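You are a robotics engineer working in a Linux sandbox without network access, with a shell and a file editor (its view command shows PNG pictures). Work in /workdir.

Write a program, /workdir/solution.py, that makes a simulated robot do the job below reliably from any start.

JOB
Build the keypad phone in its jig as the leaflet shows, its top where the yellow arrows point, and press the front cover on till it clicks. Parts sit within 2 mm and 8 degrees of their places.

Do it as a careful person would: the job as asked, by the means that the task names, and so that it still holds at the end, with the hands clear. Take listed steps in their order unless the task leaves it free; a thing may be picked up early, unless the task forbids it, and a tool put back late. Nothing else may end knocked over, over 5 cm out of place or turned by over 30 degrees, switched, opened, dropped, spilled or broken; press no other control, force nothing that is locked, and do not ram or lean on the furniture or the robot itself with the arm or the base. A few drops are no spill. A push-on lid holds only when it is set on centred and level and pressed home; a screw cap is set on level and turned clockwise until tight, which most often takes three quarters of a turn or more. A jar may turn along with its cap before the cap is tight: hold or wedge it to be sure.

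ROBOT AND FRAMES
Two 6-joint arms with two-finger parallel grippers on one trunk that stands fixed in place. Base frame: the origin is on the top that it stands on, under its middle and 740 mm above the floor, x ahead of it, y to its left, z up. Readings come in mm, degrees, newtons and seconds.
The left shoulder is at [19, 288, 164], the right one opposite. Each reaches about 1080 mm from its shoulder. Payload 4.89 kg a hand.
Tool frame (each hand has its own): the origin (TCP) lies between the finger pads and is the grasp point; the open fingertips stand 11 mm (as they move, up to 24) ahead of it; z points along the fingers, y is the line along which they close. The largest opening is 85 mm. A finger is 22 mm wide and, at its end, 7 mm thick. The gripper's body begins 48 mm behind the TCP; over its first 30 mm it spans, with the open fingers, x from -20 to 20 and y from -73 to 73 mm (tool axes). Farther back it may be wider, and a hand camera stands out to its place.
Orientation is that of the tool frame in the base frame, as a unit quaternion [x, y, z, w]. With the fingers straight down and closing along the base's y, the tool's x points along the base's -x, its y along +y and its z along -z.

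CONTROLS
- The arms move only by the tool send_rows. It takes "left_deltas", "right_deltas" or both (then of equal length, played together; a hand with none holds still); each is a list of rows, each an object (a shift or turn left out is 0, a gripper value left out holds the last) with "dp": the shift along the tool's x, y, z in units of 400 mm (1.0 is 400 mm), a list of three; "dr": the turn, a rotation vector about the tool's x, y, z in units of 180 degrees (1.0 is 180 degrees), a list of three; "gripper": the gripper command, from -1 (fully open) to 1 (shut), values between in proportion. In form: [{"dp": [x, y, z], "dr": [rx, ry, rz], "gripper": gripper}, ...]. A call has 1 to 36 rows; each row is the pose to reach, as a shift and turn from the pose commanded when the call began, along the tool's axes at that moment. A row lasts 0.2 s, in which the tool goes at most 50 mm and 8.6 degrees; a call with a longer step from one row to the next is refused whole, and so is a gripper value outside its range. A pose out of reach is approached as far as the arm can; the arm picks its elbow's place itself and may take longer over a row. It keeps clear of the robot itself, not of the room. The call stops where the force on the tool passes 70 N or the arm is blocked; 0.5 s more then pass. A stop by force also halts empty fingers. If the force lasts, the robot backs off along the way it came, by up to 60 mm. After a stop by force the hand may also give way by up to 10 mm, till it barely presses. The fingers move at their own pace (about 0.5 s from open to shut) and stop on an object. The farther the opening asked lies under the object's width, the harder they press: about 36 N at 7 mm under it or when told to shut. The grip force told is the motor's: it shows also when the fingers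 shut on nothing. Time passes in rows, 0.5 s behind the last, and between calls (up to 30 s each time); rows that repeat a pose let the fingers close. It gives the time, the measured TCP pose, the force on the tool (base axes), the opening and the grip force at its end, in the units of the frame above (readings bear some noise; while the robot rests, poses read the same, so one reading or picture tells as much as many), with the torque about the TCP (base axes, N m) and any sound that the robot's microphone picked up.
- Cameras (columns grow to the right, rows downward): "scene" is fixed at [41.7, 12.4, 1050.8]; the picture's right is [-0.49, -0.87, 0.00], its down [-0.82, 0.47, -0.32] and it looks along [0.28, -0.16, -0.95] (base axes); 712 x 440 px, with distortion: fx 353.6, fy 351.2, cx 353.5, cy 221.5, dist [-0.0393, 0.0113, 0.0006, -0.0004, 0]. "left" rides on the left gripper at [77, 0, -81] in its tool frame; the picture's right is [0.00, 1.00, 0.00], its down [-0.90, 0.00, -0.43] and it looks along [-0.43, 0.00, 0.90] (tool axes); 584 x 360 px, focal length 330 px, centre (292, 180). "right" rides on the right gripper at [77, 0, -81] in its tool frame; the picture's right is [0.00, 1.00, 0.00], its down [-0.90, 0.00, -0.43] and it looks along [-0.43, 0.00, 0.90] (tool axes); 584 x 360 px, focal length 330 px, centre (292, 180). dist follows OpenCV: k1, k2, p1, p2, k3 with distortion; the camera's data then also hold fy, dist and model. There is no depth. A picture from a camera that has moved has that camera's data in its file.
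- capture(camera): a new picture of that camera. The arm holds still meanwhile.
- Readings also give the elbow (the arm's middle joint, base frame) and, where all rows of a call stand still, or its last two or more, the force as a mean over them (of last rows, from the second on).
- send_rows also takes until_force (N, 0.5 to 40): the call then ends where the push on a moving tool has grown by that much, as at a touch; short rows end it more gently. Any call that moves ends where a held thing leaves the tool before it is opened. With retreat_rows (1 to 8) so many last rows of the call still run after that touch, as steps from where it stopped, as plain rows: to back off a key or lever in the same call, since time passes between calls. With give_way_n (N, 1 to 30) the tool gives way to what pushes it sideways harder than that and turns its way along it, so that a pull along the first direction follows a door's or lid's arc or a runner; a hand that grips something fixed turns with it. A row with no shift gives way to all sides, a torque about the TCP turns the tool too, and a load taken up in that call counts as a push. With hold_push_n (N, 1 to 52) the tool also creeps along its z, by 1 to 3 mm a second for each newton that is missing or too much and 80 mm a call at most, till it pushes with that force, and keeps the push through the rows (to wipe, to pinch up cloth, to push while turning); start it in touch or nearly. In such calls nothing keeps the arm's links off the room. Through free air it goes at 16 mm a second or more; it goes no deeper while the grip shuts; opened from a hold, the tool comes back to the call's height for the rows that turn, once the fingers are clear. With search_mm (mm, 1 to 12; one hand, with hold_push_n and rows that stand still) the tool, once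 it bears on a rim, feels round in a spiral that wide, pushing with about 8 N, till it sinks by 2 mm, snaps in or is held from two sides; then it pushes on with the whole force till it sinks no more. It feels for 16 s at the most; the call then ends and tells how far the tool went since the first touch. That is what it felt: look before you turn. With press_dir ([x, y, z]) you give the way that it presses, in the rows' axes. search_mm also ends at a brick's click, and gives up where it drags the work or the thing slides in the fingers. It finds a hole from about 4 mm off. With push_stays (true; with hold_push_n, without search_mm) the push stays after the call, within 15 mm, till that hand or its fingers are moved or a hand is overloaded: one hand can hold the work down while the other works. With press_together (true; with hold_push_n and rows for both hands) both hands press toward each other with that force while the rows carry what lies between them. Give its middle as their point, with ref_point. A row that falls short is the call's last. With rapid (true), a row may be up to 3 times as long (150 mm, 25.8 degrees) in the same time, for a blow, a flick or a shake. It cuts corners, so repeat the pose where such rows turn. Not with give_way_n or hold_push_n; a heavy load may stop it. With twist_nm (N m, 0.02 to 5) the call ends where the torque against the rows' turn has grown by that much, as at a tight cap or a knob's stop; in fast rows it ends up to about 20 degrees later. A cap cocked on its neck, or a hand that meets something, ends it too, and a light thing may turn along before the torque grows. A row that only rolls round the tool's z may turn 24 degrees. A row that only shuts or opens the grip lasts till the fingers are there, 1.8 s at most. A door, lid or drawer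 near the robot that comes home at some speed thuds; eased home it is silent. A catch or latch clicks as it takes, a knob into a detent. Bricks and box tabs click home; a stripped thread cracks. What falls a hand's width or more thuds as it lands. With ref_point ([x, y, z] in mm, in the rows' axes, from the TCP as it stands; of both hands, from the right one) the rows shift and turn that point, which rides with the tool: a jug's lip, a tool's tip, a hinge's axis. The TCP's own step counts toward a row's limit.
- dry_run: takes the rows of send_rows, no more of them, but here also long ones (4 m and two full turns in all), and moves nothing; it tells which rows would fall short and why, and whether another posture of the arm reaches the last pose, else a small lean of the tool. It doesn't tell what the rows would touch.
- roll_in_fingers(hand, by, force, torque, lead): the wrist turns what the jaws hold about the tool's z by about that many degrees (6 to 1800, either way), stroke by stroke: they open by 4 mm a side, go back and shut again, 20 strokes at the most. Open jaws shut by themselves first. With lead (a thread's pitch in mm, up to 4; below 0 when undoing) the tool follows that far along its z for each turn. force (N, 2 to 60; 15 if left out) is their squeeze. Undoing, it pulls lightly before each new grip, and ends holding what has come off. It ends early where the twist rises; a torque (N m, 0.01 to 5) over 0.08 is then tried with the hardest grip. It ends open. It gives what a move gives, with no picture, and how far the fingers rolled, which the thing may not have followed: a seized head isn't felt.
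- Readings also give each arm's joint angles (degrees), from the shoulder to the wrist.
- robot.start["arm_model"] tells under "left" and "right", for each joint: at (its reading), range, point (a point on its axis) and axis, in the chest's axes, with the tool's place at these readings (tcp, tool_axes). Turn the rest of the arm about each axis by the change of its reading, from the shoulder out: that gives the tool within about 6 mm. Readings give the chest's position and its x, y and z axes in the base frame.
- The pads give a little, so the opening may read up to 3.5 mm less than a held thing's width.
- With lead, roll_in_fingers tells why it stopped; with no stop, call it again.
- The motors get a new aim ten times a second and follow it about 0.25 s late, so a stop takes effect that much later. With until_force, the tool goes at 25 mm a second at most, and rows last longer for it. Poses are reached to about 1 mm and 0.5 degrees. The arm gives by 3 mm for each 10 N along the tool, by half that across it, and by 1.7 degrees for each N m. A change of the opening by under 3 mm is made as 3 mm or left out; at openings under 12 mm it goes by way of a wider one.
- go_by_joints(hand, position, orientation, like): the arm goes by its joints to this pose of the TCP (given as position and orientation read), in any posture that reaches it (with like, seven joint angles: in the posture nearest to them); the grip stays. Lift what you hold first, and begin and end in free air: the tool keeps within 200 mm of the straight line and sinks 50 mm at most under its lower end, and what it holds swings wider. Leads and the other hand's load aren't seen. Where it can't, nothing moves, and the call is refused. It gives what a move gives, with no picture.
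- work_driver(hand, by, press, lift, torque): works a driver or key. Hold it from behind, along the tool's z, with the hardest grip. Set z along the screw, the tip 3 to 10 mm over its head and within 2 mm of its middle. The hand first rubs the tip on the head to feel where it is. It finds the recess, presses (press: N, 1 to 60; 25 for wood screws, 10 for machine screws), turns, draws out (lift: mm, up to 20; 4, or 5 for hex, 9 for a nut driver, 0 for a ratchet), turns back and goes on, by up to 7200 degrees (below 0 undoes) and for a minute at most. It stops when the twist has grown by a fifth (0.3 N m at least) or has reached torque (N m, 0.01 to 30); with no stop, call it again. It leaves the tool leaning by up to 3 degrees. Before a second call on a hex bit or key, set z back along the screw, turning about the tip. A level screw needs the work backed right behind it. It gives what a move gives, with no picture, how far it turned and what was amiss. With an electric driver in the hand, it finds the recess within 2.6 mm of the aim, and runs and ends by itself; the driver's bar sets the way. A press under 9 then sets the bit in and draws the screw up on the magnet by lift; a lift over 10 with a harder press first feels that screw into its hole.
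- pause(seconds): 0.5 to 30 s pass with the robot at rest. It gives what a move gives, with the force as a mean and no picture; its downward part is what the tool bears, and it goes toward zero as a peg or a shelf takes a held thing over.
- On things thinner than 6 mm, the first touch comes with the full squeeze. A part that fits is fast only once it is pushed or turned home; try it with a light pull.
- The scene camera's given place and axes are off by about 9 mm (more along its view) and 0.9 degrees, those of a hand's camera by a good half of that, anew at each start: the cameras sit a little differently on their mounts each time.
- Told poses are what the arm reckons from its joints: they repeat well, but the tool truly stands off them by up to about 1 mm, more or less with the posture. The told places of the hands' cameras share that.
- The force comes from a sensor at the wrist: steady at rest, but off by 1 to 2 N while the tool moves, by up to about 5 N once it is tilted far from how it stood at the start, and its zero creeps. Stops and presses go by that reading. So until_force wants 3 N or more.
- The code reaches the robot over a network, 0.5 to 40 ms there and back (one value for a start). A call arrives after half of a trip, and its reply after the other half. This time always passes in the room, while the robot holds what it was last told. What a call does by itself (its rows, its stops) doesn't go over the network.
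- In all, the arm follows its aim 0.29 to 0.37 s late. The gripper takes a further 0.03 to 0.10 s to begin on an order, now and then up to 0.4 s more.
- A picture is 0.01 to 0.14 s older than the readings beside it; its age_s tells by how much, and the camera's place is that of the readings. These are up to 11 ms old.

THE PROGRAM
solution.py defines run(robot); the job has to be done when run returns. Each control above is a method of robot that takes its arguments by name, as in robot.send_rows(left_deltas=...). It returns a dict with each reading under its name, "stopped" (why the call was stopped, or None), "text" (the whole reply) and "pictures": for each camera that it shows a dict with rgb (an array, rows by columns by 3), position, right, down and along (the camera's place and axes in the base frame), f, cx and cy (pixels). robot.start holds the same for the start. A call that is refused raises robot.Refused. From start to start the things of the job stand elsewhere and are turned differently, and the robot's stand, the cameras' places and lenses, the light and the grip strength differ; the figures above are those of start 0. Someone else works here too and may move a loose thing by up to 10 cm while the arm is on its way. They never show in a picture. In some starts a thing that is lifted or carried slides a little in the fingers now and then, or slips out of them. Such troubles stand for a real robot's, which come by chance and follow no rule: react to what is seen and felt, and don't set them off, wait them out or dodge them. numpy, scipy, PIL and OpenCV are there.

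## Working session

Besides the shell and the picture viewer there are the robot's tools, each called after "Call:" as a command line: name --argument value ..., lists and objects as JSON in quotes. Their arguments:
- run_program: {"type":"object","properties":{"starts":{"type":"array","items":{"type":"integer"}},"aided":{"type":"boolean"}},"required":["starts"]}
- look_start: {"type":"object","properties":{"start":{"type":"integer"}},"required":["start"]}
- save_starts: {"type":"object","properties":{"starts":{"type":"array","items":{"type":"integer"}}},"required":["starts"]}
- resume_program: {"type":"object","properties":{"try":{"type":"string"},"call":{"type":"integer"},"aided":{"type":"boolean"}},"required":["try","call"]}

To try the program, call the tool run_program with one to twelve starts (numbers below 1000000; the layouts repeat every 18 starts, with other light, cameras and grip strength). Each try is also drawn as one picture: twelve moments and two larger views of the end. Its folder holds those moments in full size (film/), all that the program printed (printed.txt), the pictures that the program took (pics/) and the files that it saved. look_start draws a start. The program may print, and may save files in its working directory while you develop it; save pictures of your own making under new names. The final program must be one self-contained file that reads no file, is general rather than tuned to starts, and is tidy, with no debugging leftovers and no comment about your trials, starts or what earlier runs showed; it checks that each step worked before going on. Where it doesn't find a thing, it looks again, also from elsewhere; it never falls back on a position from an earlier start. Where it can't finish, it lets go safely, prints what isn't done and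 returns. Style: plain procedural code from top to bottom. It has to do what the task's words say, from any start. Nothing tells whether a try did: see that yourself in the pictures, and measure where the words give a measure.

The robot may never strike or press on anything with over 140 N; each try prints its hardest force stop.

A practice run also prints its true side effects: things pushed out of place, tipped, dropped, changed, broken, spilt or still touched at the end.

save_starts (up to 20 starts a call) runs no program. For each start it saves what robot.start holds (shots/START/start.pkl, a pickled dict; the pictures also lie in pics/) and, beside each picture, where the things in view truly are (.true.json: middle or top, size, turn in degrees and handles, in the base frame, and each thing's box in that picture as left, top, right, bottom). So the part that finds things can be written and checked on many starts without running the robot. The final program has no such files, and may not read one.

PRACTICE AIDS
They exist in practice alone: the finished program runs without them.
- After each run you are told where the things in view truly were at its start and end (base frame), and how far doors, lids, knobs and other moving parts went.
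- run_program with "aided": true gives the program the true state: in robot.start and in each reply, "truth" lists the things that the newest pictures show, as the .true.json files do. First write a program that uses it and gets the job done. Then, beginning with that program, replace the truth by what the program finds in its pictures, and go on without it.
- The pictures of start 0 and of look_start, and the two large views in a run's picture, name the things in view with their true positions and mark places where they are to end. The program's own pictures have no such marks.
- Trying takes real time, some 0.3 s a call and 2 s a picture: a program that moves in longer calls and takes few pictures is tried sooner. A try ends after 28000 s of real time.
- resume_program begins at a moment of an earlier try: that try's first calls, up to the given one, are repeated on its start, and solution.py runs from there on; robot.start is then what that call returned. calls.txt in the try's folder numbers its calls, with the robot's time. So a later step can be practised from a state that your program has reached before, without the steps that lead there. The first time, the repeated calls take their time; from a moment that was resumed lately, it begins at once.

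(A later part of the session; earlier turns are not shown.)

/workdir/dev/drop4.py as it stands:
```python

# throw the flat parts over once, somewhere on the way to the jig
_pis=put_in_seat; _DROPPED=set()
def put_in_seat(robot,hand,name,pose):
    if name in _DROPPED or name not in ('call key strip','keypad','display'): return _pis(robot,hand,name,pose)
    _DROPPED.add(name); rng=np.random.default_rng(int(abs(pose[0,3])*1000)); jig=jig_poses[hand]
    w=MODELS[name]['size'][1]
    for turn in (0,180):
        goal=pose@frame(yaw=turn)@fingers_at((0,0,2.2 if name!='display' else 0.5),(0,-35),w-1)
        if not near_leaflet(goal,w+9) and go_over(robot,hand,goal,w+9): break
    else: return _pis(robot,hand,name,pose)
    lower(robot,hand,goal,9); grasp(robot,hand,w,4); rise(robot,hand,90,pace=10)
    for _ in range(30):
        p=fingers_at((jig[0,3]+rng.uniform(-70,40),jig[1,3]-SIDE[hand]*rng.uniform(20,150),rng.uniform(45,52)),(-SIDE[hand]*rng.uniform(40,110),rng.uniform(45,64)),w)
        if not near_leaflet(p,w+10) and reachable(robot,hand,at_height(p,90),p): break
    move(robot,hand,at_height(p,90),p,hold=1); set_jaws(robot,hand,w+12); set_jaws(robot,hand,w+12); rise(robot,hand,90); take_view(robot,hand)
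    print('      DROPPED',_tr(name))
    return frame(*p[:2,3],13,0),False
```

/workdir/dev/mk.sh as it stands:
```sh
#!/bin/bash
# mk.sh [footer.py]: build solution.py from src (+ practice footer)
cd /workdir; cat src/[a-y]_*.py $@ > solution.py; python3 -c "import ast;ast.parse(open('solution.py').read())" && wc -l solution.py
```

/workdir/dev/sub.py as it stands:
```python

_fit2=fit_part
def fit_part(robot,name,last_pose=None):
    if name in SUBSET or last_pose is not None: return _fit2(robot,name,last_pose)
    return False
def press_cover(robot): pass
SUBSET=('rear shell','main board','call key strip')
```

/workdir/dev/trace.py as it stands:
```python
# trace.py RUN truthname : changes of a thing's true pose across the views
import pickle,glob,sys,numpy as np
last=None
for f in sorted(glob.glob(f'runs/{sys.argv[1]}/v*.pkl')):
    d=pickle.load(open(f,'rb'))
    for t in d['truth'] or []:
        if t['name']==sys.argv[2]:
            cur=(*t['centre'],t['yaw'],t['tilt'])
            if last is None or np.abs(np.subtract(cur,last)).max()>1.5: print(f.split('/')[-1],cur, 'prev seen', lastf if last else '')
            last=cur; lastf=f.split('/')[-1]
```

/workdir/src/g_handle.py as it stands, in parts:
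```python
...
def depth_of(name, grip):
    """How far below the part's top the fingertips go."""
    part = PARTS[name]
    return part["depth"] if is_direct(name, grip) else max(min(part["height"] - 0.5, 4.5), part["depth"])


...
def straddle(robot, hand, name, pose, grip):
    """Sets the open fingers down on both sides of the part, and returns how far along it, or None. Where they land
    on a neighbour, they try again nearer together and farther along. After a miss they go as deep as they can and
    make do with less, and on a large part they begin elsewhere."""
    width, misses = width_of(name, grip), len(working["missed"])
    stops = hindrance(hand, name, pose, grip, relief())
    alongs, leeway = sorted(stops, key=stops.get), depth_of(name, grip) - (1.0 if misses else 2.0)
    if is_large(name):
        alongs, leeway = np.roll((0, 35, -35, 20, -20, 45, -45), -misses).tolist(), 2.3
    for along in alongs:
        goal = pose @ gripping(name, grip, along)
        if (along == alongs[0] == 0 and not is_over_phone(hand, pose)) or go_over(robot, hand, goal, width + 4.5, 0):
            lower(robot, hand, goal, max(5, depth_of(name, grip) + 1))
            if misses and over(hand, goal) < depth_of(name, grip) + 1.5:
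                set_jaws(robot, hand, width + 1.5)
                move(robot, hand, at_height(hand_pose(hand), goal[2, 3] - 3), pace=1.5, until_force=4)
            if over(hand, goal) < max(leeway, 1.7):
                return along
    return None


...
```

```bash
cd /workdir && sed -i "s/^SUBSET=.*/SUBSET=('rear shell','main board','call key strip','keypad')/" dev/sub.py && dev/mk.sh dev/dbg.py dev/drop4.py dev/sub.py
```

```text
1668 solution.py
```

Call:
run_program --starts '[81,99,86,91]' --aided true

```text
start 81: the program ran to its end; ended at 978 s after 874 calls; force stops 0; side effects: none; picture: runs/066_start81/film.png
truly, at the start (base frame, mm): rear shell middle [95.0, 121.0, 19.0], turned -87.0 degrees; flat battery middle [56.0, 290.0, 16.0], turned -87.0 degrees; main board middle [91.0, 201.0, 14.0], turned -87.0 degrees; display middle [141.0, -218.0, 15.0], turned -87.0 degrees; call key strip middle [145.0, -279.0, 16.0], turned -87.0 degrees; number keypad middle [216.0, -213.0, 16.0], turned -87.0 degrees; front cover middle [171.0, -136.0, 10.0], turned -87.0 degrees; leaflet middle [479.0, 104.0, 133.0], turned -84.0 degrees
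truly, at the end (base frame, mm): rear shell middle [222.0, 0.0, 28.0], turned -90.0 degrees; flat battery middle [56.0, 290.0, 16.0], turned -87.0 degrees; round loudspeaker middle [120.0, 318.0, 16.0], turned -87.0 degrees; main board middle [222.0, 0.0, 31.0], turned -90.0 degrees; display middle [141.0, -218.0, 15.0], turned -87.0 degrees; call key strip middle [212.0, 0.0, 34.0], turned -90.0 degrees; number keypad middle [183.0, 0.0, 34.0], turned -90.0 degrees; front cover middle [171.0, -135.0, 10.0], turned -87.0 degrees; parts board middle [195.0, -196.0, 7.0], turned -87.0 degrees; parts board middle [115.0, 213.0, 7.0], turned -87.0 degrees; leaflet middle [479.0, 104.0, 133.0], turned -84.0 degrees
The phone is built and its cover has clicked home.

start 99: the program ran to its end; ended at 5394 s after 3732 calls; force stops 0; side effects: none; picture: runs/066_start99/film.png
truly, at the start (base frame, mm): rear shell middle [95.0, 121.0, 19.0], turned -87.0 degrees; flat battery middle [56.0, 290.0, 16.0], turned -87.0 degrees; main board middle [91.0, 201.0, 14.0], turned -87.0 degrees; display middle [141.0, -218.0, 15.0], turned -87.0 degrees; call key strip middle [145.0, -279.0, 16.0], turned -87.0 degrees; number keypad middle [216.0, -213.0, 16.0], turned -87.0 degrees; front cover middle [171.0, -136.0, 10.0], turned -87.0 degrees; leaflet middle [479.0, 104.0, 133.0], turned -84.0 degrees; parts board middle [195.0, -196.0, 7.0], turned -87.0 degrees
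truly, at the end (base frame, mm): flat battery middle [56.0, 290.0, 16.0], turned -87.0 degrees; round loudspeaker middle [120.0, 318.0, 16.0], turned -87.0 degrees; display middle [102.0, 137.0, 15.0], turned -20.0 degrees; call key strip middle [166.0, -287.0, 8.0], turned 74.0 degrees; number keypad middle [212.0, -215.0, 16.0], turned -86.0 degrees; front cover middle [168.0, -137.0, 10.0], turned -86.0 degrees; parts board middle [115.0, 213.0, 7.0], turned -87.0 degrees; parts board middle [192.0, -197.0, 7.0], turned -87.0 degrees; leaflet middle [479.0, 104.0, 133.0], turned -84.0 degrees
Not finished: the call key strip could not be seated. Still to be fitted: ['battery', 'loudspeaker', 'camera', 'torch', 'headphone socket', 'charging socket', 'motor', 'display', 'earpiece', 'call key strip', 'keypad', 'front cover']

start 86: the program ran to its end; ended at 2671 s after 1861 calls; force stops 0; side effects: none; picture: runs/066_start86/film.png
truly, at the start (base frame, mm): rear shell middle [189.0, 68.0, 19.0], turned -104.0 degrees; flat battery middle [202.0, 241.0, 16.0], turned -104.0 degrees; round loudspeaker middle [271.0, 249.0, 16.0], turned -104.0 degrees; square camera middle [260.0, 205.0, 16.0], turned -104.0 degrees; torch lamp middle [292.0, 88.0, 16.0], turned -104.0 degrees; headphone socket middle [305.0, 137.0, 16.0], turned -104.0 degrees; main board middle [209.0, 146.0, 14.0], turned -104.0 degrees; display middle [221.0, -379.0, 15.0], turned -71.0 degrees; earpiece middle [312.0, -413.0, 15.0], turned -71.0 degrees; call key strip middle [241.0, -437.0, 16.0], turned -71.0 degrees; number keypad middle [292.0, -354.0, 16.0], turned -71.0 degrees; front cover middle [227.0, -292.0, 10.0], turned -71.0 degrees; leaflet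 middle [603.0, -146.0, 133.0], turned -84.0 degrees; parts board middle [267.0, -344.0, 7.0], turned -71.0 degrees
truly, at the end (base frame, mm): rear shell middle [322.0, -100.0, 28.0], turned -90.0 degrees; torch lamp middle [292.0, 88.0, 16.0], turned -104.0 degrees; headphone socket middle [305.0, 137.0, 16.0], turned -104.0 degrees; main board middle [322.0, -99.0, 31.0], turned -90.0 degrees; display middle [221.0, -379.0, 15.0], turned -71.0 degrees; earpiece middle [312.0, -413.0, 15.0], turned -71.0 degrees; call key strip middle [312.0, -99.0, 34.0], turned -90.0 degrees; number keypad middle [284.0, -99.0, 34.0], turned -90.0 degrees; front cover middle [227.0, -292.0, 10.0], turned -71.0 degrees; parts board middle [267.0, -344.0, 7.0], turned -71.0 degrees; leaflet middle [603.0, -146.0, 133.0], turned -84.0 degrees; parts board middle [236.0, 149.0, 7.0], turned -104.0 degrees
The phone is built and its cover has clicked home.

start 91: the program ran to its end; ended at 2249 s after 1835 calls; force stops 0; side effects: none; picture: runs/066_start91/film.png
truly, at the start (base frame, mm): flat battery middle [151.0, 199.0, 16.0], turned -60.0 degrees; round loudspeaker middle [195.0, 253.0, 16.0], turned -60.0 degrees; main board middle [222.0, 136.0, 14.0], turned -60.0 degrees; number keypad middle [312.0, -272.0, 16.0], turned -99.0 degrees; front cover middle [286.0, -187.0, 10.0], turned -99.0 degrees; leaflet middle [548.0, 18.0, 133.0], turned -91.0 degrees; parts board middle [295.0, -251.0, 7.0], turned -99.0 degrees; parts board middle [238.0, 158.0, 7.0], turned -61.0 degrees
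truly, at the end (base frame, mm): rear shell middle [322.0, -50.0, 28.0], turned -90.0 degrees; flat battery middle [151.0, 199.0, 16.0], turned -60.0 degrees; round loudspeaker middle [195.0, 253.0, 16.0], turned -60.0 degrees; main board middle [325.0, -57.0, 34.0], turned -102.0 degrees; display middle [238.0, -260.0, 15.0], turned -99.0 degrees; call key strip middle [311.0, -50.0, 38.0], turned -91.0 degrees; number keypad middle [312.0, -272.0, 16.0], turned -99.0 degrees; front cover middle [286.0, -187.0, 10.0], turned -99.0 degrees; parts board middle [295.0, -251.0, 7.0], turned -99.0 degrees; leaflet middle [548.0, 18.0, 133.0], turned -91.0 degrees; parts board middle [238.0, 158.0, 7.0], turned -61.0 degrees
Not finished: the call key strip could not be seated. Still to be fitted: ['battery', 'loudspeaker', 'camera', 'torch', 'headphone socket', 'charging socket', 'motor', 'display', 'earpiece', 'call key strip', 'keypad', 'front cover']
```

```bash
cd /workdir; python3 dev/st.py 'runs/066*' | cut -c1-1500; python3 dev/trace.py 066_start99 'call key strip';python3 dev/trace.py 066_start99 'display' | head;  python3 dev/trace.py 066_start91 'call key strip' | head -20; python3 dev/trace.py 066_start91 'main board'
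```

```text
066_start81 OK | call key strip: dropt112 u1 around G NOPICK G aside u1 around survey CHG u4 T0.52b T0.47b T0.34s Tnone G aside u1 T0.71b TIP G | keypad: dropt26 u2 around G aside G
066_start86 OK | call key strip: dropt180 u3 around survey CHG u4 T0.79b T0.35b T0.43b T0.36f G aside u1 T0.70b TIP G DROP u2 around survey u1 CHG u4 T0.35s T0.63b T0.28f T0.24b survey u3 around around around u1 around survey u1 CHG u4 T0.37s T0.61b T0.27f T0.25b survey u2 around around u1 around u3 around survey CHG u4 T0.30f T0.29f T0.29f T0.25f survey CHG u4 T0.36b T0.39f T0.56b T0.45b u3 around around u1 around u3 around survey CHG u4 T0.37s T0.62b T0.28f T0.24b G aside u1 T0.68b TIP G | keypad: dropt180 u1 around survey CHG u4 T0.81b T0.39s T0.37f T0.26f G aside u1 T0.67b TIP G
066_start91 FAIL Not finished: the call key strip could not be seated. Still to be f | call key strip: dropt112 u2 around survey CHG u4 T0.69f T0.22b T0.24f T0.37b G NOPICK u3 around survey CHG u4 T0.67f T0.50f T0.50f T0.54f G30) DROP u3 around survey CHG u4 T0.68f T0.50f T0.47f T0.54f G DROP u2 around survey CHG u4 T0.78b T0.52s T0.49f T0.53f G aside u1 T0.71b TIP G h5.29 h5.29 h5.09 h5.39 h5.39 G NOPICK G aside G h4.79 h4.89 h4.89 h4.79 h4.69 G h5.09 h5.29 h5.39 h5.39 h5.39 G DROP h4.79 h4.69 h4.79 h4.59 G h5.19 h5.59 h5.29 h5.29 h5.19 G NOPICK G aside G h5.39 h5.19 h4.49 h4.69 h4.69 G NOPICK G aside G h5.29 h5.19 h5.19 h5.19 h4.99 G h5.29 h5.39 h5.49 h5.29 h5.59 G aside G h5.09
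066_start99 FAIL Not finished: the call key strip could not be seated. Still to be f | call key strip: dropt13 u1 around G NOPICK G-15) NOPICK G30) aside G NOPICK u1 around survey CHG u4 T0.43b T0.42b T0.42b T0.55b survey u2 around u1 around around around survey CHG u4 T0.43b T0.45b T0.40f T0.52b G NOPICK u1 T0.44b around survey CHG u4 T0.43b T0.47b T0.39f T0.52b survey around u1 around around around survey CHG u4 T0.44b T0.37b T0.40f T0.52b G45) NOPICK u1 T0.44f around survey CHG u4 T0.45b T0.52b T0.33s T0.52b G45) NOPICK DRAG u1 T0.49f around survey CHG u4 T0.35b T0.43b T0.42f T0.40b survey u1 around u1 around around around survey CHG u4 T0.37b T0.35b T0.43f T0.44b G-30) NOPICK u1 T0.41b around survey CHG u4 T0.50b T0.32b T0.47f T0.33s G-30) NOPICK u1 T0.52b G15) NOPICK u1 T0.50b G15) NOPICK DRAG u1 T0.51b G-30) NOPICK u1 T0.52b G-30) DROP NOPICK u1 T0.50b around survey CHG u4 T0.49b T0.35f T0.40f T0.42f survey u2 around around u1 around around survey CHG u4 T0.45f T0.42f T0.33b T0.39f G45) NOPICK u1 T0.51b G45) DROP NOPICK DRAG u1 T0.51b G45) NOPICK u1 T0.51b G-30) DROP NOPICK u1 T0.52b G-30) NOPICK u1 T0.54b G45) DROP NOPICK DRAG u1 T0.49f around survey CHG u4 T0.43f T0.32f T0.33b T0.38b survey u2 around u1 around around around survey CHG u4 T0.43s T0.33f T0.34b T0.35b G60) NOPICK u1 T0.54f G NOPICK u1 T0.55f G aside u1 T0.62f TIP u1 T0.61f TIP u1 T0.60f TIP u1 T0.60f TIP u1 T0.59f TIP u1 T0.60f TIP u1 T0.60f TIP u1 T0.59f TIP u1 T0.61f TIP u1 T0.59f TIP u1 T0.60f TIP u1 
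v000_calibrate.pkl (145.0, -279.0, 16.0, -87.0, 0) prev seen 
v061_fit_part-call_key_strip.pkl (203.0, -73.0, 7.0, 34.0, 13) prev seen v060_look_at_support-call_key_strip.pkl
v074_examine-call_key_strip.pkl (207.0, -71.0, 6.0, 28.0, 13) prev seen v073_pick-call_key_strip.pkl
v077_fit_part-call_key_strip.pkl (207.0, -71.0, 7.0, 24.0, 38) prev seen v076_pick-call_key_strip.pkl
v078_examine-call_key_strip.pkl (152.0, -282.0, 15.0, 72.0, 33) prev seen v077_fit_part-call_key_strip.pkl
v080_examine-call_key_strip.pkl (168.0, -285.0, 8.0, 74.0, 180) prev seen v079_examine-call_key_strip.pkl
v406_examine-call_key_strip.pkl (166.0, -280.0, 8.0, 73.0, 180) prev seen v405_examine_toppled-call_key_strip.pkl
v454_examine-call_key_strip.pkl (161.0, -283.0, 8.0, 73.0, 180) prev seen v453_examine_toppled-call_key_strip.pkl
v460_examine-call_key_strip.pkl (162.0, -286.0, 8.0, 74.0, 180) prev seen v459_examine_toppled-call_key_strip.pkl
v472_examine-call_key_strip.pkl (164.0, -286.0, 8.0, 74.0, 180) prev seen v471_examine_toppled-call_key_strip.pkl
v704_examine-call_key_strip.pkl (166.0, -286.0, 8.0, 74.0, 180) prev seen v703_examine_toppled-call_key_strip.pkl
v000_calibrate.pkl (141.0, -218.0, 15.0, -87.0, 0) prev seen 
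v268_examine-call_key_strip.pkl (142.0, -210.0, 15.0, -85.0, 0) prev seen v267_examine_toppled-call_key_strip.pkl
v310_examine-call_key_strip.pkl (130.0, -218.0, 15.0, -84.0, 0) prev seen v309_examine_toppled-call_key_strip.pkl
v406_examine-call_key_strip.pkl (126.0, -203.0, 15.0, -82.0, 0) prev seen v405_examine_toppled-call_key_strip.pkl
v448_examine-call_key_strip.pkl (127.0, -207.0, 15.0, -83.0, 0) prev seen v447_examine_toppled-call_key_strip.pkl
v454_examine-call_key_strip.pkl (125.0, -207.0, 15.0, -81.0, 0) prev seen v453_examine_toppled-call_key_strip.pkl
v460_examine-call_key_strip.pkl (127.0, -203.0, 13.0, -87.0, 20) prev seen v459_examine_toppled-call_key_strip.pkl
v472_examine-call_key_strip.pkl (122.0, -203.0, 13.0, -87.0, 21) prev seen v471_examine_toppled-call_key_strip.pkl
v576_examine-call_key_strip.pkl (116.0, -204.0, 14.0, -86.0, 22) prev seen v575_examine_toppled-call_key_strip.pkl
v582_examine-call_key_strip.pkl (116.0, -203.0, 13.0, -87.0, 20) prev seen v581_examine_toppled-call_key_strip.pkl
v000_calibrate.pkl (228.0, -321.0, 16.0, -99.0, 0) prev seen 
v063_fit_part-call_key_strip.pkl (283.0, -95.0, 13.0, 148.0, 112) prev seen v061_overview.pkl
v149_examine-call_key_strip.pkl (279.0, -95.0, 13.0, 149.0, 112) prev seen v148_examine_toppled-call_key_strip.pkl
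v194_examine-call_key_strip.pkl (285.0, -89.0, 11.0, -180.0, 180) prev seen v193_examine_toppled-call_key_strip.pkl
v236_examine-call_key_strip.pkl (263.0, 67.0, 16.0, 179.0, 180) prev seen v235_examine_toppled-call_key_strip.pkl
v247_examine-call_key_strip.pkl (264.0, 75.0, 16.0, -110.0, 0) prev seen v246_look_at_support-call_key_strip.pkl
v251_fit_part-call_key_strip.pkl (310.0, -49.0, 48.0, -91.0, 1) prev seen v250_fit_part-call_key_strip.pkl
v252_examine-call_key_strip.pkl (311.0, -50.0, 38.0, -90.0, 5) prev seen v251_fit_part-call_key_strip.pkl
v254_examine-call_key_strip.pkl (309.0, -51.0, 38.0, -88.0, 5) prev seen v253_examine-call_key_strip.pkl
v257_examine-call_key_strip.pkl (312.0, -52.0, 38.0, -89.0, 8) prev seen v256_look_at_support-call_key_strip.pkl
v261_examine-call_key_strip.pkl (313.0, -56.0, 38.0, -93.0, 8) prev seen v260_pick-call_key_strip.pkl
v264_fit_part-call_key_strip.pkl (313.0, -56.0, 37.0, -94.0, 6) prev seen v263_pick-call_key_strip.pkl
v265_examine-call_key_strip.pkl (259.0, 70.0, 16.0, -95.0, 0) prev seen v264_fit_part-call_key_strip.pkl
v269_fit_part-call_key_strip.pkl (311.0, -49.0, 48.0, -92.0, 0) prev seen v268_fit_part-call_key_strip.pkl
v270_examine-call_key_strip.pkl (313.0, -50.0, 39.0, -92.0, 0) prev seen v269_fit_part-call_key_strip.pkl
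v272_examine-call_key_strip.pkl (311.0, -49.0, 39.0, -92.0, 0) prev seen v271_examine-call_key_strip.pkl
v280_fit_part-call_key_strip.pkl (309.0, -50.0, 48.0, -93.0, 1) prev seen v279_fit_part-call_key_strip.pkl
v281_examine-call_key_strip.pkl (310.0, -51.0, 38.0, -91.0, 5) prev seen v280_fit_part-call_key_strip.pkl
v286_examine-call_key_strip.pkl (310.0, -50.0, 38.0, -88.0, 5) prev seen v285_look_at_support-call_key_strip.pkl
v290_fit_part-call_key_strip.pkl (310.0, -51.0, 38.0, -90.0, 7) prev seen v289_pick-call_key_strip.pkl
v000_calibrate.pkl (222.0, 136.0, 14.0, -60.0, 0) prev seen 
v052_fit_part-main_board.pkl (320.0, -48.0, 48.0, -91.0, 1) prev seen v051_fit_part-main_board.pkl
v053_examine-main_board.pkl (323.0, -50.0, 31.0, -91.0, 0) prev seen v052_fit_part-main_board.pkl
v105_examine-call_key_strip.pkl (326.0, -56.0, 34.0, -101.0, 5) prev seen v104_examine_toppled-call_key_strip.pkl
v257_examine-call_key_strip.pkl (327.0, -57.0, 34.0, -101.0, 5) prev seen v256_look_at_support-call_key_strip.pkl
v261_examine-call_key_strip.pkl (327.0, -59.0, 33.0, -105.0, 5) prev seen v260_pick-call_key_strip.pkl
v291_examine-call_key_strip.pkl (327.0, -61.0, 33.0, -108.0, 5) prev seen v290_fit_part-call_key_strip.pkl
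v304_examine-call_key_strip.pkl (326.0, -59.0, 33.0, -105.0, 5) prev seen v303_examine-call_key_strip.pkl
v307_examine-call_key_strip.pkl (328.0, -60.0, 33.0, -106.0, 5) prev seen v306_look_at_support-call_key_strip.pkl
v313_examine-call_key_strip.pkl (327.0, -58.0, 33.0, -104.0, 5) prev seen v312_examine-call_key_strip.pkl
v316_examine-call_key_strip.pkl (328.0, -59.0, 33.0, -106.0, 5) prev seen v315_look_at_support-call_key_strip.pkl
v331_examine-call_key_strip.pkl (325.0, -58.0, 33.0, -104.0, 5) prev seen v330_look_at_support-call_key_strip.pkl
v335_examine-call_key_strip.pkl (326.0, -60.0, 33.0, -106.0, 5) prev seen v334_pick-call_key_strip.pkl
v349_examine-call_key_strip.pkl (325.0, -59.0, 33.0, -104.0, 5) prev seen v348_look_at_support-call_key_strip.pkl
v354_fit_part-call_key_strip.pkl (326.0, -57.0, 34.0, -102.0, 5) prev seen v353_fit_part-call_key_strip.pkl
```

```bash
cd /workdir && grep -v -e 'best_fit' runs/066_start91/log.txt | grep -n -B14 -A6 'v105\] examine call' | cut -c1-220 | head -40; grep -v -e 'best_fit' runs/066_start99/log.txt | sed -n '/v77\]/,/v130\]/p' | cut -c1-220 | head -40
```

```text
58-[351 v87] examine call key strip guess <230.92 -300.96 5.95 | -9.7 t0.0> -> None 
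59-[364 v89] examine_toppled [281.92 -96.96  12.1 ] -> (0.69, call key strip on its front, <281.39 -97.72 6.56 | 58.3 t19.4>)  TRUE [283.0, -95.0, 13.0] -122 t112 z[6.0, 21.0]
60-[377 v93] examine_toppled [ 170.92 -149.46   36.1 ] -> (0.22, call key strip on its back, <180.02 -155.28 59.15 | -2.8 t31.8>) 
61-[397 v97] examine_toppled [ 191.92 -342.96   36.1 ] -> (0.24, call key strip on its front, <196.96 -347.45 0.53 | -116.0 t13.4>) 
62-[410 v101] examine_toppled [ 230.92 -300.96    9.1 ] -> (0.37, call key strip on its back, <228.95 -295.41 10.26 | 173.5 t0.5>) 
63-[410 v77] look_where_changed (call key strip on its front, <281.39 -97.72 6.56 | 58.3 t19.4>) 
64-[413 v105] reach_for (90, 0) 
65-[416 v105] feel_top call key strip on its front 0.91 F [-0.1, 0.7, 0.3] 
66-[424 v105] lower err [ 0.3  -0.04  8.5 ] yaw -0.49 F [-0.3, -0.5, 0.6] 
67-[427 v105] lower err [ 1.41  0.09 15.72] yaw -0.44 F [-0.4, -0.1, 0.0] 
68-[430 v105] lower err [ 1.22  0.01 15.74] yaw -0.41 F [0.2, 0.2, 1.4] 
69-[430 v105] straddle None over 15.4 
70-[430 v105] pick None opening 10.4 f 0.0 
71-[430 v105] turn_over <281.39 -97.72 6.56 | 58.3 t19.4> 
72:[441 v105] examine call key strip guess <281.39 -97.72 6.56 | 58.3 t19.4> -> None  TRUE [283.0, -95.0, 13.0] -122 t112 z[6.0, 21.0]
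73-[457 v111] examine call key strip guess <275.18 -15.17 2.86 | 173.9 t0.0> -> None  TRUE [283.0, -95.0, 13.0] -122 t112 z[6.0, 21.0]
74-[463 v113] examine call key strip guess <284.07 -94.85 6.91 | -116.5 t0.0> -> None  TRUE [283.0, -95.0, 13.0] -122 t112 z[6.0, 21.0]
75-[463 v108] look_around None  TRUE [283.0, -95.0, 13.0] -122 t112 z[6.0, 21.0]
76-[481 v115] survey ('left', 6) 
77-[493 v121] overview 4 
78-[493 v125] changed_places [[282.0, -97.0, 12.0], [373.0, -70.0, 36.0], [327.0, -68.0, 12.0], [307.0, -44.0, 36.0]] 
[373 v77] lower err [ 0.01  0.02 -0.49] yaw 0.03 F [0.8, -1.4, -0.8] 
[375 v77] straddle 0 over -1.4 
[377 v77] grasp True 34.9 
[377 v76] pick <11.24 0.00 -23.86 | -180.0 t30.0> opening 34.9 f 18.1  TRUE [207.0, -71.0, 7.0] 114 t38 z[0.0, 14.0]
[385 v78] set_down <148.40 -279.70 55.20 | -21.4 t29.7> 
[396 v78] examine call key strip guess <146.37 -279.26 13.00 | 159.0 t0.0> -> <156.46 -281.05 17.59 | 155.2 t0.0>  TRUE [152.0, -282.0, 15.0] 162 t33 z[5.0, 26.0]
[399 v80] reach_for (0, 0) 
[402 v80] feel_top call key strip None F [-0.9, -1.6, 2.2] TRUE [155.0, -281.0, 15.0] 163 t23 z[9.0, 21.0] 
[402 v80] pick None opening 22.4 f 1.2 
[411 v80] examine call key strip guess <156.46 -281.05 17.59 | 155.2 t0.0> -> None  TRUE [168.0, -285.0, 8.0] 164 t180 z[5.0, 11.0]
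[421 v82] look_around None  TRUE [168.0, -285.0, 8.0] 164 t180 z[5.0, 11.0]
[438 v85] survey ('left', 5) 
[450 v90] overview 4 
[450 v94] changed_places [[145.0, -255.0, 15.0], [176.0, -269.0, 6.0], [146.0, -291.0, 15.0], [176.0, -236.0, 30.0]] TRUE [168.0, -285.0, 8.0] 164 t180 z[5.0, 11.0] 
[457 v94] examine call key strip guess <144.79 -255.08 12.15 | 3.3 t0.0> -> None  TRUE [168.0, -285.0, 8.0] 164 t180 z[5.0, 11.0]
[465 v96] examine call key strip guess <176.29 -268.58 3.15 | 3.3 t0.0> -> None  TRUE [168.0, -285.0, 8.0] 164 t180 z[5.0, 11.0]
[475 v98] examine call key strip guess <146.29 -291.08 12.15 | 3.3 t0.0> -> None  TRUE [168.0, -285.0, 8.0] 164 t180 z[5.0, 11.0]
[483 v100] examine call key strip guess <176.29 -235.58 27.15 | 3.3 t0.0> -> None  TRUE [168.0, -285.0, 8.0] 164 t180 z[5.0, 11.0]
[497 v102] examine_toppled [ 144.79 -255.08   15.3 ] -> (0.43, call key strip on its back, <144.45 -254.32 13.54 | -177.9 t4.0>)  TRUE [168.0, -285.0, 8.0] 164 t180 z[5.0, 11.0]
[510 v106] examine_toppled [ 176.29 -268.58    6.3 ] -> (0.42, call key strip on its back, <168.82 -284.99 4.76 | -16.7 t1.0>)  TRUE [168.0, -285.0, 8.0] 164 t180 z[5.0, 11.0]
[526 v110] examine_toppled [ 146.29 -291.08   15.3 ] -> (0.42, call key strip on its back, <153.85 -297.40 -4.14 | -173.8 t25.5>)  TRUE [168.0, -285.0, 8.0] 164 t180 z[5.0, 11.0]
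[539 v114] examine_toppled [ 176.29 -235.58   30.3 ] -> (0.55, call key strip on its back, <181.99 -224.60 12.53 | -86.7 t1.6>)  TRUE [168.0, -285.0, 8.0] 164 t180 z[5.0, 11.0]
[539 v90] look_where_changed None  TRUE [168.0, -285.0, 8.0] 164 t180 z[5.0, 11.0]
[562 v118] survey ('right', 5) 
[578 v126] examine call key strip guess <256.49 32.35 24.83 | 178.9 t0.0> -> None  TRUE [168.0, -285.0, 8.0] 164 t180 z[5.0, 11.0]
[586 v128] examine call key strip guess <158.27 25.77 24.82 | -128.0 t0.0> -> None  TRUE [168.0, -285.0, 8.0] 164 t180 z[5.0, 11.0]
[586 v123] look_around None  TRUE [168.0, -285.0, 8.0] 164 t180 z[5.0, 11.0]
[602 v133] examine call key strip guess <229.08 -34.50 23.74 | 1.0 t0.0> -> None  TRUE [168.0, -285.0, 8.0] 164 t180 z[5.0, 11.0]
[602 v130] look_around None  TRUE [168.0, -285.0, 8.0] 164 t180 z[5.0, 11.0]
```

```bash
cd /workdir && cat dev/t40.py; ls runs/066_start91/v10[0-6]*
```

```text
# t40.py size cols RUN:vNNN:truthname ... crops
from tl import *
ims=[]
for a in sys.argv[3:]:
    run,n,name=a.split(':'); f=glob.glob(f'/workdir/runs/{run}/v{int(n):03d}_*.pkl')[0]
    v=loadview(f); t=[t for t in v['truth'] if name in t['name']]
    c=np.array(t[0]['centre']) if t else M.footprint(v,20).mean(0).tolist()+[20]
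    im=draw(v,[],sc=3,crop=(np.array(c),int(sys.argv[1]))); cv2.putText(im,a[4:],(2,12),0,0.45,(0,255,255),1); ims.append(im)
cv2.imwrite('/tmp/a.png',grid(ims,int(sys.argv[2])))
runs/066_start91/v100_examine_toppled-call_key_strip.pkl
runs/066_start91/v101_examine_toppled-call_key_strip.pkl
runs/066_start91/v102_examine_toppled-call_key_strip.pkl
runs/066_start91/v103_examine_toppled-call_key_strip.pkl
runs/066_start91/v104_examine_toppled-call_key_strip.pkl
runs/066_start91/v105_examine-call_key_strip.pkl
runs/066_start91/v106_examine-call_key_strip.pkl
```

```bash
cd /workdir && python3 - <<'E'
def sub(p,old,new):
    s=open('src/'+p).read(); assert s.count(old)==1,(p,old,s.count(old)); open('src/'+p,'w').write(s.replace(old,new))
sub('g_handle.py','''    alongs, leeway = sorted(stops, key=stops.get), depth_of(name, grip) - (1.0 if misses else 2.0)
''','''    alongs = [along for along in sorted(stops, key=stops.get) if stops[along] < min(stops.values()) + 6]
    leeway = depth_of(name, grip) - (1.0 if misses else 2.0)
''')
E
dev/mk.sh dev/dbg.py
```

```text
1644 solution.py
```

Call:
run_program --starts '[94,95,96,97,98,100,101,102,103,104,105,106]' --aided true

```text
start 94: the program ran to its end; ended at 1963 s after 1577 calls; force stops 0; side effects: none; picture: runs/067_start94/film.png
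truly, at the start (base frame, mm): rear shell middle [221.0, 86.0, 19.0], turned -78.0 degrees; flat battery middle [157.0, 246.0, 16.0], turned -78.0 degrees; round loudspeaker middle [216.0, 284.0, 16.0], turned -78.0 degrees; main board middle [205.0, 164.0, 14.0], turned -78.0 degrees; display middle [194.0, -264.0, 15.0], turned -111.0 degrees; call key strip middle [172.0, -322.0, 16.0], turned -111.0 degrees; number keypad middle [264.0, -290.0, 16.0], turned -111.0 degrees; front cover middle [282.0, -194.0, 10.0], turned -75.0 degrees; leaflet middle [543.0, -141.0, 133.0], turned -93.0 degrees; parts board middle [227.0, 179.0, 7.0], turned -78.0 degrees
truly, at the end (base frame, mm): rear shell middle [272.0, -50.0, 28.0], turned -90.0 degrees; main board middle [273.0, -50.0, 31.0], turned -90.0 degrees; display middle [296.0, -50.0, 32.0], turned -91.0 degrees; call key strip middle [263.0, -50.0, 34.0], turned -90.0 degrees; number keypad middle [234.0, -50.0, 34.0], turned -91.0 degrees; front cover middle [272.0, -50.0, 31.0], turned -89.0 degrees; parts board middle [252.0, -267.0, 7.0], turned -111.0 degrees; parts board middle [227.0, 179.0, 7.0], turned -78.0 degrees; leaflet middle [543.0, -141.0, 133.0], turned -93.0 degrees
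The phone is built and its cover has clicked home.

start 95: the program ran to its end; ended at 1100 s after 937 calls; force stops 0; side effects: none; picture: runs/067_start95/film.png
truly, at the start (base frame, mm): rear shell middle [214.0, 119.0, 19.0], turned -84.0 degrees; flat battery middle [168.0, 285.0, 16.0], turned -84.0 degrees; round loudspeaker middle [230.0, 316.0, 16.0], turned -84.0 degrees; torch lamp middle [305.0, 173.0, 16.0], turned -84.0 degrees; main board middle [207.0, 198.0, 14.0], turned -84.0 degrees; display middle [227.0, -273.0, 15.0], turned -90.0 degrees; earpiece middle [302.0, -335.0, 15.0], turned -90.0 degrees; call key strip middle [227.0, -335.0, 16.0], turned -90.0 degrees; number keypad middle [302.0, -273.0, 16.0], turned -90.0 degrees; front cover middle [347.0, -152.0, 11.0], turned -50.0 degrees; leaflet middle [571.0, -69.0, 133.0], turned -91.0 degrees; parts board middle [282.0, -255.0, 7.0], turned -90.0 degrees
truly, at the end (base frame, mm): rear shell middle [272.0, -50.0, 28.0], turned -90.0 degrees; main board middle [273.0, -50.0, 31.0], turned -90.0 degrees; display middle [296.0, -50.0, 32.0], turned -90.0 degrees; call key strip middle [262.0, -50.0, 34.0], turned -90.0 degrees; number keypad middle [234.0, -50.0, 34.0], turned -90.0 degrees; front cover middle [272.0, -50.0, 31.0], turned -90.0 degrees; parts board middle [282.0, -255.0, 7.0], turned -90.0 degrees; parts board middle [230.0, 211.0, 7.0], turned -84.0 degrees; leaflet middle [571.0, -69.0, 133.0], turned -91.0 degrees
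The phone is built and its cover has clicked home.

start 96: the program ran to its end; ended at 1073 s after 963 calls; force stops 0; side effects: none; picture: runs/067_start96/film.png
truly, at the start (base frame, mm): rear shell middle [195.0, 9.0, 19.0], turned -87.0 degrees; flat battery middle [155.0, 177.0, 16.0], turned -87.0 degrees; round loudspeaker middle [219.0, 205.0, 16.0], turned -87.0 degrees; main board middle [190.0, 88.0, 14.0], turned -87.0 degrees; display middle [262.0, -353.0, 15.0], turned -72.0 degrees; call key strip middle [281.0, -412.0, 16.0], turned -72.0 degrees; number keypad middle [334.0, -330.0, 16.0], turned -72.0 degrees; front cover middle [253.0, -253.0, 10.0], turned -107.0 degrees; leaflet middle [583.0, -147.0, 133.0], turned -95.0 degrees; parts board middle [309.0, -319.0, 7.0], turned -72.0 degrees; red sleeve middle [402.0, -790.0, 42.0], turned -90.0 degrees
truly, at the end (base frame, mm): rear shell middle [322.0, -100.0, 28.0], turned -90.0 degrees; main board middle [322.0, -101.0, 31.0], turned -90.0 degrees; display middle [345.0, -101.0, 32.0], turned -90.0 degrees; call key strip middle [312.0, -101.0, 34.0], turned -90.0 degrees; number keypad middle [284.0, -101.0, 34.0], turned -90.0 degrees; front cover middle [322.0, -100.0, 31.0], turned -90.0 degrees; leaflet middle [583.0, -147.0, 133.0], turned -95.0 degrees; parts board middle [309.0, -319.0, 7.0], turned -72.0 degrees; parts board middle [215.0, 100.0, 7.0], turned -87.0 degrees
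The phone is built and its cover has clicked home.

start 97: the program ran to its end; ended at 1668 s after 1446 calls; force stops 0; side effects: none; picture: runs/067_start97/film.png
truly, at the start (base frame, mm): rear shell middle [256.0, 100.0, 19.0], turned -65.0 degrees; flat battery middle [156.0, 241.0, 16.0], turned -65.0 degrees; round loudspeaker middle [204.0, 291.0, 16.0], turned -65.0 degrees; square camera middle [223.0, 250.0, 16.0], turned -65.0 degrees; torch lamp middle [322.0, 181.0, 16.0], turned -65.0 degrees; headphone socket middle [301.0, 226.0, 16.0], turned -65.0 degrees; charging socket middle [280.0, 271.0, 16.0], turned -65.0 degrees; vibration motor middle [259.0, 317.0, 16.0], turned -65.0 degrees; main board middle [222.0, 172.0, 14.0], turned -65.0 degrees; display middle [190.0, -284.0, 15.0], turned -98.0 degrees; call key strip middle [182.0, -346.0, 16.0], turned -98.0 degrees; number keypad middle [265.0, -294.0, 16.0], turned -98.0 degrees; front cover middle [282.0, -187.0, 10.0], turned 100.0 degrees; leaflet middle [510.0, -180.0, 133.0], turned -93.0 degrees; parts board middle [247.0, -274.0, 7.0], turned -98.0 degrees
truly, at the end (base frame, mm): rear shell middle [272.0, -50.0, 28.0], turned -90.0 degrees; main board middle [273.0, -51.0, 31.0], turned -90.0 degrees; display middle [296.0, -51.0, 32.0], turned -90.0 degrees; call key strip middle [262.0, -51.0, 34.0], turned -90.0 degrees; number keypad middle [234.0, -51.0, 34.0], turned -90.0 degrees; front cover middle [272.0, -50.0, 31.0], turned -90.0 degrees; parts board middle [247.0, -274.0, 7.0], turned -98.0 degrees; parts board middle [244.0, 184.0, 7.0], turned -65.0 degrees; leaflet middle [510.0, -180.0, 133.0], turned -93.0 degrees
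The phone is built and its cover has clicked home.

start 98: the program ran to its end; ended at 1046 s after 970 calls; force stops 0; side effects: none; picture: runs/067_start98/film.png
truly, at the start (base frame, mm): rear shell middle [299.0, 24.0, 19.0], turned -91.0 degrees; flat battery middle [272.0, 194.0, 16.0], turned -91.0 degrees; round loudspeaker middle [338.0, 218.0, 16.0], turned -91.0 degrees; square camera middle [337.0, 173.0, 16.0], turned -91.0 degrees; vibration motor middle [398.0, 217.0, 16.0], turned -91.0 degrees; main board middle [300.0, 104.0, 14.0], turned -91.0 degrees; display middle [220.0, -290.0, 15.0], turned -103.0 degrees; call key strip middle [207.0, -351.0, 16.0], turned -103.0 degrees; number keypad middle [293.0, -307.0, 16.0], turned -103.0 degrees; front cover middle [272.0, -220.0, 10.0], turned -103.0 degrees; leaflet middle [581.0, -204.0, 133.0], turned -90.0 degrees; parts board middle [326.0, 113.0, 7.0], turned -91.0 degrees
truly, at the end (base frame, mm): rear shell middle [322.0, -100.0, 28.0], turned -90.0 degrees; main board middle [323.0, -101.0, 31.0], turned -90.0 degrees; display middle [345.0, -101.0, 32.0], turned -90.0 degrees; call key strip middle [312.0, -101.0, 34.0], turned -90.0 degrees; number keypad middle [284.0, -100.0, 34.0], turned -90.0 degrees; front cover middle [322.0, -100.0, 31.0], turned -91.0 degrees; parts board middle [278.0, -285.0, 7.0], turned -103.0 degrees; parts board middle [326.0, 113.0, 7.0], turned -91.0 degrees; leaflet middle [581.0, -204.0, 133.0], turned -90.0 degrees
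The phone is built and its cover has clicked home.

start 100: the program ran to its end; ended at 1239 s after 1084 calls; force stops 0; side effects: none; picture: runs/067_start100/film.png
truly, at the start (base frame, mm): rear shell middle [280.0, 118.0, 19.0], turned -95.0 degrees; flat battery middle [264.0, 290.0, 16.0], turned -95.0 degrees; round loudspeaker middle [331.0, 309.0, 16.0], turned -95.0 degrees; torch lamp middle [379.0, 155.0, 16.0], turned -95.0 degrees; headphone socket middle [383.0, 205.0, 16.0], turned -95.0 degrees; vibration motor middle [391.0, 304.0, 16.0], turned -95.0 degrees; main board middle [287.0, 197.0, 14.0], turned -95.0 degrees; display middle [203.0, -255.0, 15.0], turned -90.0 degrees; call key strip middle [203.0, -317.0, 16.0], turned -90.0 degrees; number keypad middle [278.0, -255.0, 16.0], turned -90.0 degrees; front cover middle [326.0, -123.0, 9.0], turned 98.0 degrees; leaflet middle [576.0, 14.0, 133.0], turned -96.0 degrees; parts board middle [258.0, -237.0, 7.0], turned -90.0 degrees
truly, at the end (base frame, mm): rear shell middle [322.0, -1.0, 28.0], turned -90.0 degrees; main board middle [322.0, -1.0, 31.0], turned -90.0 degrees; display middle [345.0, -1.0, 32.0], turned -90.0 degrees; call key strip middle [312.0, -1.0, 34.0], turned -90.0 degrees; number keypad middle [283.0, -1.0, 34.0], turned -90.0 degrees; front cover middle [322.0, -1.0, 31.0], turned -90.0 degrees; parts board middle [313.0, 205.0, 7.0], turned -95.0 degrees; leaflet middle [576.0, 14.0, 133.0], turned -96.0 degrees; parts board middle [258.0, -237.0, 7.0], turned -90.0 degrees
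The phone is built and its cover has clicked home.

start 101: the program ran to its end; ended at 1139 s after 963 calls; force stops 0; side effects: none; picture: runs/067_start101/film.png
truly, at the start (base frame, mm): rear shell middle [262.0, 169.0, 19.0], turned -87.0 degrees; flat battery middle [222.0, 337.0, 16.0], turned -87.0 degrees; round loudspeaker middle [286.0, 366.0, 16.0], turned -87.0 degrees; square camera middle [288.0, 321.0, 16.0], turned -87.0 degrees; torch lamp middle [354.0, 219.0, 16.0], turned -87.0 degrees; headphone socket middle [351.0, 269.0, 16.0], turned -87.0 degrees; charging socket middle [349.0, 319.0, 16.0], turned -87.0 degrees; vibration motor middle [346.0, 369.0, 16.0], turned -87.0 degrees; main board middle [257.0, 249.0, 14.0], turned -87.0 degrees; display middle [275.0, -267.0, 15.0], turned -88.0 degrees; earpiece middle [352.0, -327.0, 15.0], turned -88.0 degrees; call key strip middle [277.0, -329.0, 16.0], turned -88.0 degrees; number keypad middle [350.0, -265.0, 16.0], turned -88.0 degrees; front cover middle [377.0, -167.0, 10.0], turned 118.0 degrees; leaflet middle [592.0, -65.0, 133.0], turned -80.0 degrees; parts board middle [329.0, -247.0, 7.0], turned -88.0 degrees
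truly, at the end (base frame, mm): rear shell middle [322.0, 0.0, 28.0], turned -90.0 degrees; main board middle [323.0, 0.0, 31.0], turned -90.0 degrees; display middle [346.0, 0.0, 32.0], turned -90.0 degrees; call key strip middle [312.0, 0.0, 34.0], turned -89.0 degrees; number keypad middle [284.0, 0.0, 34.0], turned -90.0 degrees; front cover middle [322.0, 0.0, 31.0], turned -90.0 degrees; leaflet middle [592.0, -65.0, 133.0], turned -80.0 degrees; parts board middle [329.0, -247.0, 7.0], turned -88.0 degrees; parts board middle [282.0, 260.0, 7.0], turned -87.0 degrees
The phone is built and its cover has clicked home.

start 102: the program ran to its end; ended at 1171 s after 1059 calls; force stops 0; side effects: none; picture: runs/067_start102/film.png
truly, at the start (base frame, mm): rear shell middle [294.0, 75.0, 19.0], turned -96.0 degrees; flat battery middle [283.0, 247.0, 16.0], turned -96.0 degrees; round loudspeaker middle [351.0, 265.0, 16.0], turned -96.0 degrees; square camera middle [346.0, 220.0, 16.0], turned -96.0 degrees; torch lamp middle [394.0, 109.0, 16.0], turned -96.0 degrees; headphone socket middle [399.0, 159.0, 16.0], turned -96.0 degrees; charging socket middle [405.0, 208.0, 16.0], turned -96.0 degrees; vibration motor middle [410.0, 258.0, 16.0], turned -96.0 degrees; main board middle [303.0, 154.0, 14.0], turned -96.0 degrees; display middle [287.0, -380.0, 15.0], turned -74.0 degrees; earpiece middle [377.0, -419.0, 15.0], turned -74.0 degrees; call key strip middle [305.0, -440.0, 16.0], turned -74.0 degrees; number keypad middle [359.0, -359.0, 16.0], turned -74.0 degrees; front cover middle [298.0, -294.0, 10.0], turned -74.0 degrees; leaflet middle [613.0, -23.0, 133.0], turned -86.0 degrees; parts board middle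 [335.0, -348.0, 7.0], turned -74.0 degrees
truly, at the end (base frame, mm): rear shell middle [322.0, -100.0, 28.0], turned -90.0 degrees; main board middle [322.0, -100.0, 31.0], turned -90.0 degrees; display middle [345.0, -100.0, 32.0], turned -90.0 degrees; call key strip middle [312.0, -100.0, 34.0], turned -90.0 degrees; number keypad middle [284.0, -100.0, 34.0], turned -90.0 degrees; front cover middle [322.0, -100.0, 31.0], turned -90.0 degrees; parts board middle [335.0, -348.0, 7.0], turned -74.0 degrees; parts board middle [329.0, 161.0, 7.0], turned -96.0 degrees; leaflet middle [613.0, -23.0, 133.0], turned -86.0 degrees
The phone is built and its cover has clicked home.

start 103: the program ran to its end; ended at 1191 s after 1037 calls; force stops 0; side effects: none; picture: runs/067_start103/film.png
truly, at the start (base frame, mm): rear shell middle [245.0, 34.0, 19.0], turned -64.0 degrees; flat battery middle [144.0, 174.0, 16.0], turned -64.0 degrees; round loudspeaker middle [192.0, 225.0, 16.0], turned -64.0 degrees; main board middle [210.0, 106.0, 14.0], turned -64.0 degrees; number keypad middle [289.0, -340.0, 16.0], turned -80.0 degrees; front cover middle [302.0, -249.0, 10.0], turned 86.0 degrees; leaflet middle [576.0, -104.0, 133.0], turned -105.0 degrees; parts board middle [229.0, 126.0, 7.0], turned -64.0 degrees
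truly, at the end (base frame, mm): rear shell middle [322.0, -100.0, 28.0], turned -90.0 degrees; main board middle [322.0, -100.0, 31.0], turned -90.0 degrees; display middle [345.0, -100.0, 32.0], turned -90.0 degrees; call key strip middle [312.0, -100.0, 34.0], turned -91.0 degrees; number keypad middle [284.0, -101.0, 34.0], turned -90.0 degrees; front cover middle [322.0, -100.0, 31.0], turned -90.0 degrees; leaflet middle [576.0, -104.0, 133.0], turned -105.0 degrees; parts board middle [266.0, -326.0, 7.0], turned -80.0 degrees; parts board middle [229.0, 126.0, 7.0], turned -64.0 degrees
The phone is built and its cover has clicked home.

start 104: the program ran to its end; ended at 1186 s after 1056 calls; force stops 0; side effects: none; picture: runs/067_start104/film.png
truly, at the start (base frame, mm): rear shell middle [189.0, 68.0, 19.0], turned -104.0 degrees; flat battery middle [202.0, 241.0, 16.0], turned -104.0 degrees; round loudspeaker middle [271.0, 249.0, 16.0], turned -104.0 degrees; headphone socket middle [305.0, 137.0, 16.0], turned -104.0 degrees; main board middle [209.0, 146.0, 14.0], turned -104.0 degrees; display middle [221.0, -379.0, 15.0], turned -71.0 degrees; earpiece middle [312.0, -413.0, 15.0], turned -71.0 degrees; call key strip middle [241.0, -437.0, 16.0], turned -71.0 degrees; number keypad middle [291.0, -354.0, 16.0], turned -71.0 degrees; front cover middle [227.0, -292.0, 10.0], turned -71.0 degrees; leaflet middle [603.0, -146.0, 133.0], turned -84.0 degrees; parts board middle [267.0, -344.0, 7.0], turned -71.0 degrees; parts board middle [236.0, 149.0, 7.0], turned -104.0 degrees
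truly, at the end (base frame, mm): rear shell middle [322.0, -100.0, 28.0], turned -90.0 degrees; main board middle [323.0, -101.0, 31.0], turned -90.0 degrees; display middle [346.0, -100.0, 32.0], turned -90.0 degrees; call key strip middle [312.0, -100.0, 34.0], turned -90.0 degrees; number keypad middle [285.0, -101.0, 34.0], turned -90.0 degrees; front cover middle [322.0, -100.0, 31.0], turned -90.0 degrees; leaflet middle [603.0, -146.0, 133.0], turned -84.0 degrees; parts board middle [267.0, -344.0, 7.0], turned -71.0 degrees; parts board middle [236.0, 149.0, 7.0], turned -104.0 degrees
The phone is built and its cover has clicked home.

start 105: the program ran to its end; ended at 1116 s after 948 calls; force stops 0; side effects: none; picture: runs/067_start105/film.png
truly, at the start (base frame, mm): rear shell middle [258.0, 105.0, 19.0], turned -83.0 degrees; flat battery middle [207.0, 270.0, 16.0], turned -83.0 degrees; round loudspeaker middle [269.0, 302.0, 16.0], turned -83.0 degrees; torch lamp middle [347.0, 161.0, 16.0], turned -83.0 degrees; headphone socket middle [341.0, 211.0, 16.0], turned -83.0 degrees; main board middle [248.0, 184.0, 14.0], turned -83.0 degrees; display middle [231.0, -304.0, 15.0], turned -66.0 degrees; earpiece middle [324.0, -330.0, 15.0], turned -66.0 degrees; call key strip middle [256.0, -361.0, 16.0], turned -66.0 degrees; number keypad middle [299.0, -273.0, 16.0], turned -66.0 degrees; front cover middle [229.0, -217.0, 10.0], turned -66.0 degrees; leaflet middle [539.0, 68.0, 133.0], turned -88.0 degrees; parts board middle [273.0, -265.0, 7.0], turned -66.0 degrees; parts board middle [272.0, 197.0, 7.0], turned -83.0 degrees
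truly, at the end (base frame, mm): rear shell middle [322.0, -50.0, 28.0], turned -90.0 degrees; main board middle [322.0, -50.0, 31.0], turned -91.0 degrees; display middle [345.0, -51.0, 32.0], turned -91.0 degrees; call key strip middle [312.0, -50.0, 34.0], turned -91.0 degrees; number keypad middle [284.0, -50.0, 34.0], turned -90.0 degrees; front cover middle [322.0, -50.0, 31.0], turned -90.0 degrees; leaflet middle [539.0, 68.0, 133.0], turned -88.0 degrees; parts board middle [273.0, -265.0, 7.0], turned -66.0 degrees; parts board middle [272.0, 197.0, 7.0], turned -83.0 degrees
The phone is built and its cover has clicked home.

start 106: the program ran to its end; ended at 1339 s after 1222 calls; force stops 0; side effects: none; picture: runs/067_start106/film.png
truly, at the start (base frame, mm): rear shell middle [266.0, 57.0, 19.0], turned -91.0 degrees; flat battery middle [239.0, 228.0, 16.0], turned -91.0 degrees; round loudspeaker middle [304.0, 252.0, 16.0], turned -91.0 degrees; square camera middle [303.0, 207.0, 16.0], turned -91.0 degrees; torch lamp middle [361.0, 101.0, 16.0], turned -91.0 degrees; headphone socket middle [362.0, 151.0, 16.0], turned -91.0 degrees; charging socket middle [363.0, 201.0, 16.0], turned -91.0 degrees; vibration motor middle [364.0, 251.0, 16.0], turned -91.0 degrees; main board middle [267.0, 137.0, 14.0], turned -91.0 degrees; display middle [198.0, -315.0, 15.0], turned -98.0 degrees; earpiece middle [263.0, -387.0, 15.0], turned -98.0 degrees; call key strip middle [189.0, -376.0, 16.0], turned -98.0 degrees; number keypad middle [272.0, -326.0, 16.0], turned -98.0 degrees; front cover middle [245.0, -241.0, 10.0], turned -98.0 degrees; leaflet middle [581.0, 8.0, 133.0], turned -80.0 degrees; parts board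 middle [292.0, 147.0, 7.0], turned -91.0 degrees
truly, at the end (base frame, mm): rear shell middle [322.0, -100.0, 28.0], turned -90.0 degrees; main board middle [323.0, -100.0, 31.0], turned -90.0 degrees; display middle [346.0, -100.0, 32.0], turned -90.0 degrees; call key strip middle [313.0, -101.0, 34.0], turned -90.0 degrees; number keypad middle [285.0, -101.0, 34.0], turned -90.0 degrees; front cover middle [322.0, -100.0, 31.0], turned -90.0 degrees; parts board middle [255.0, -305.0, 7.0], turned -98.0 degrees; leaflet middle [581.0, 8.0, 133.0], turned -80.0 degrees; parts board middle [292.0, 147.0, 7.0], turned -91.0 degrees
The phone is built and its cover has clicked home.
```

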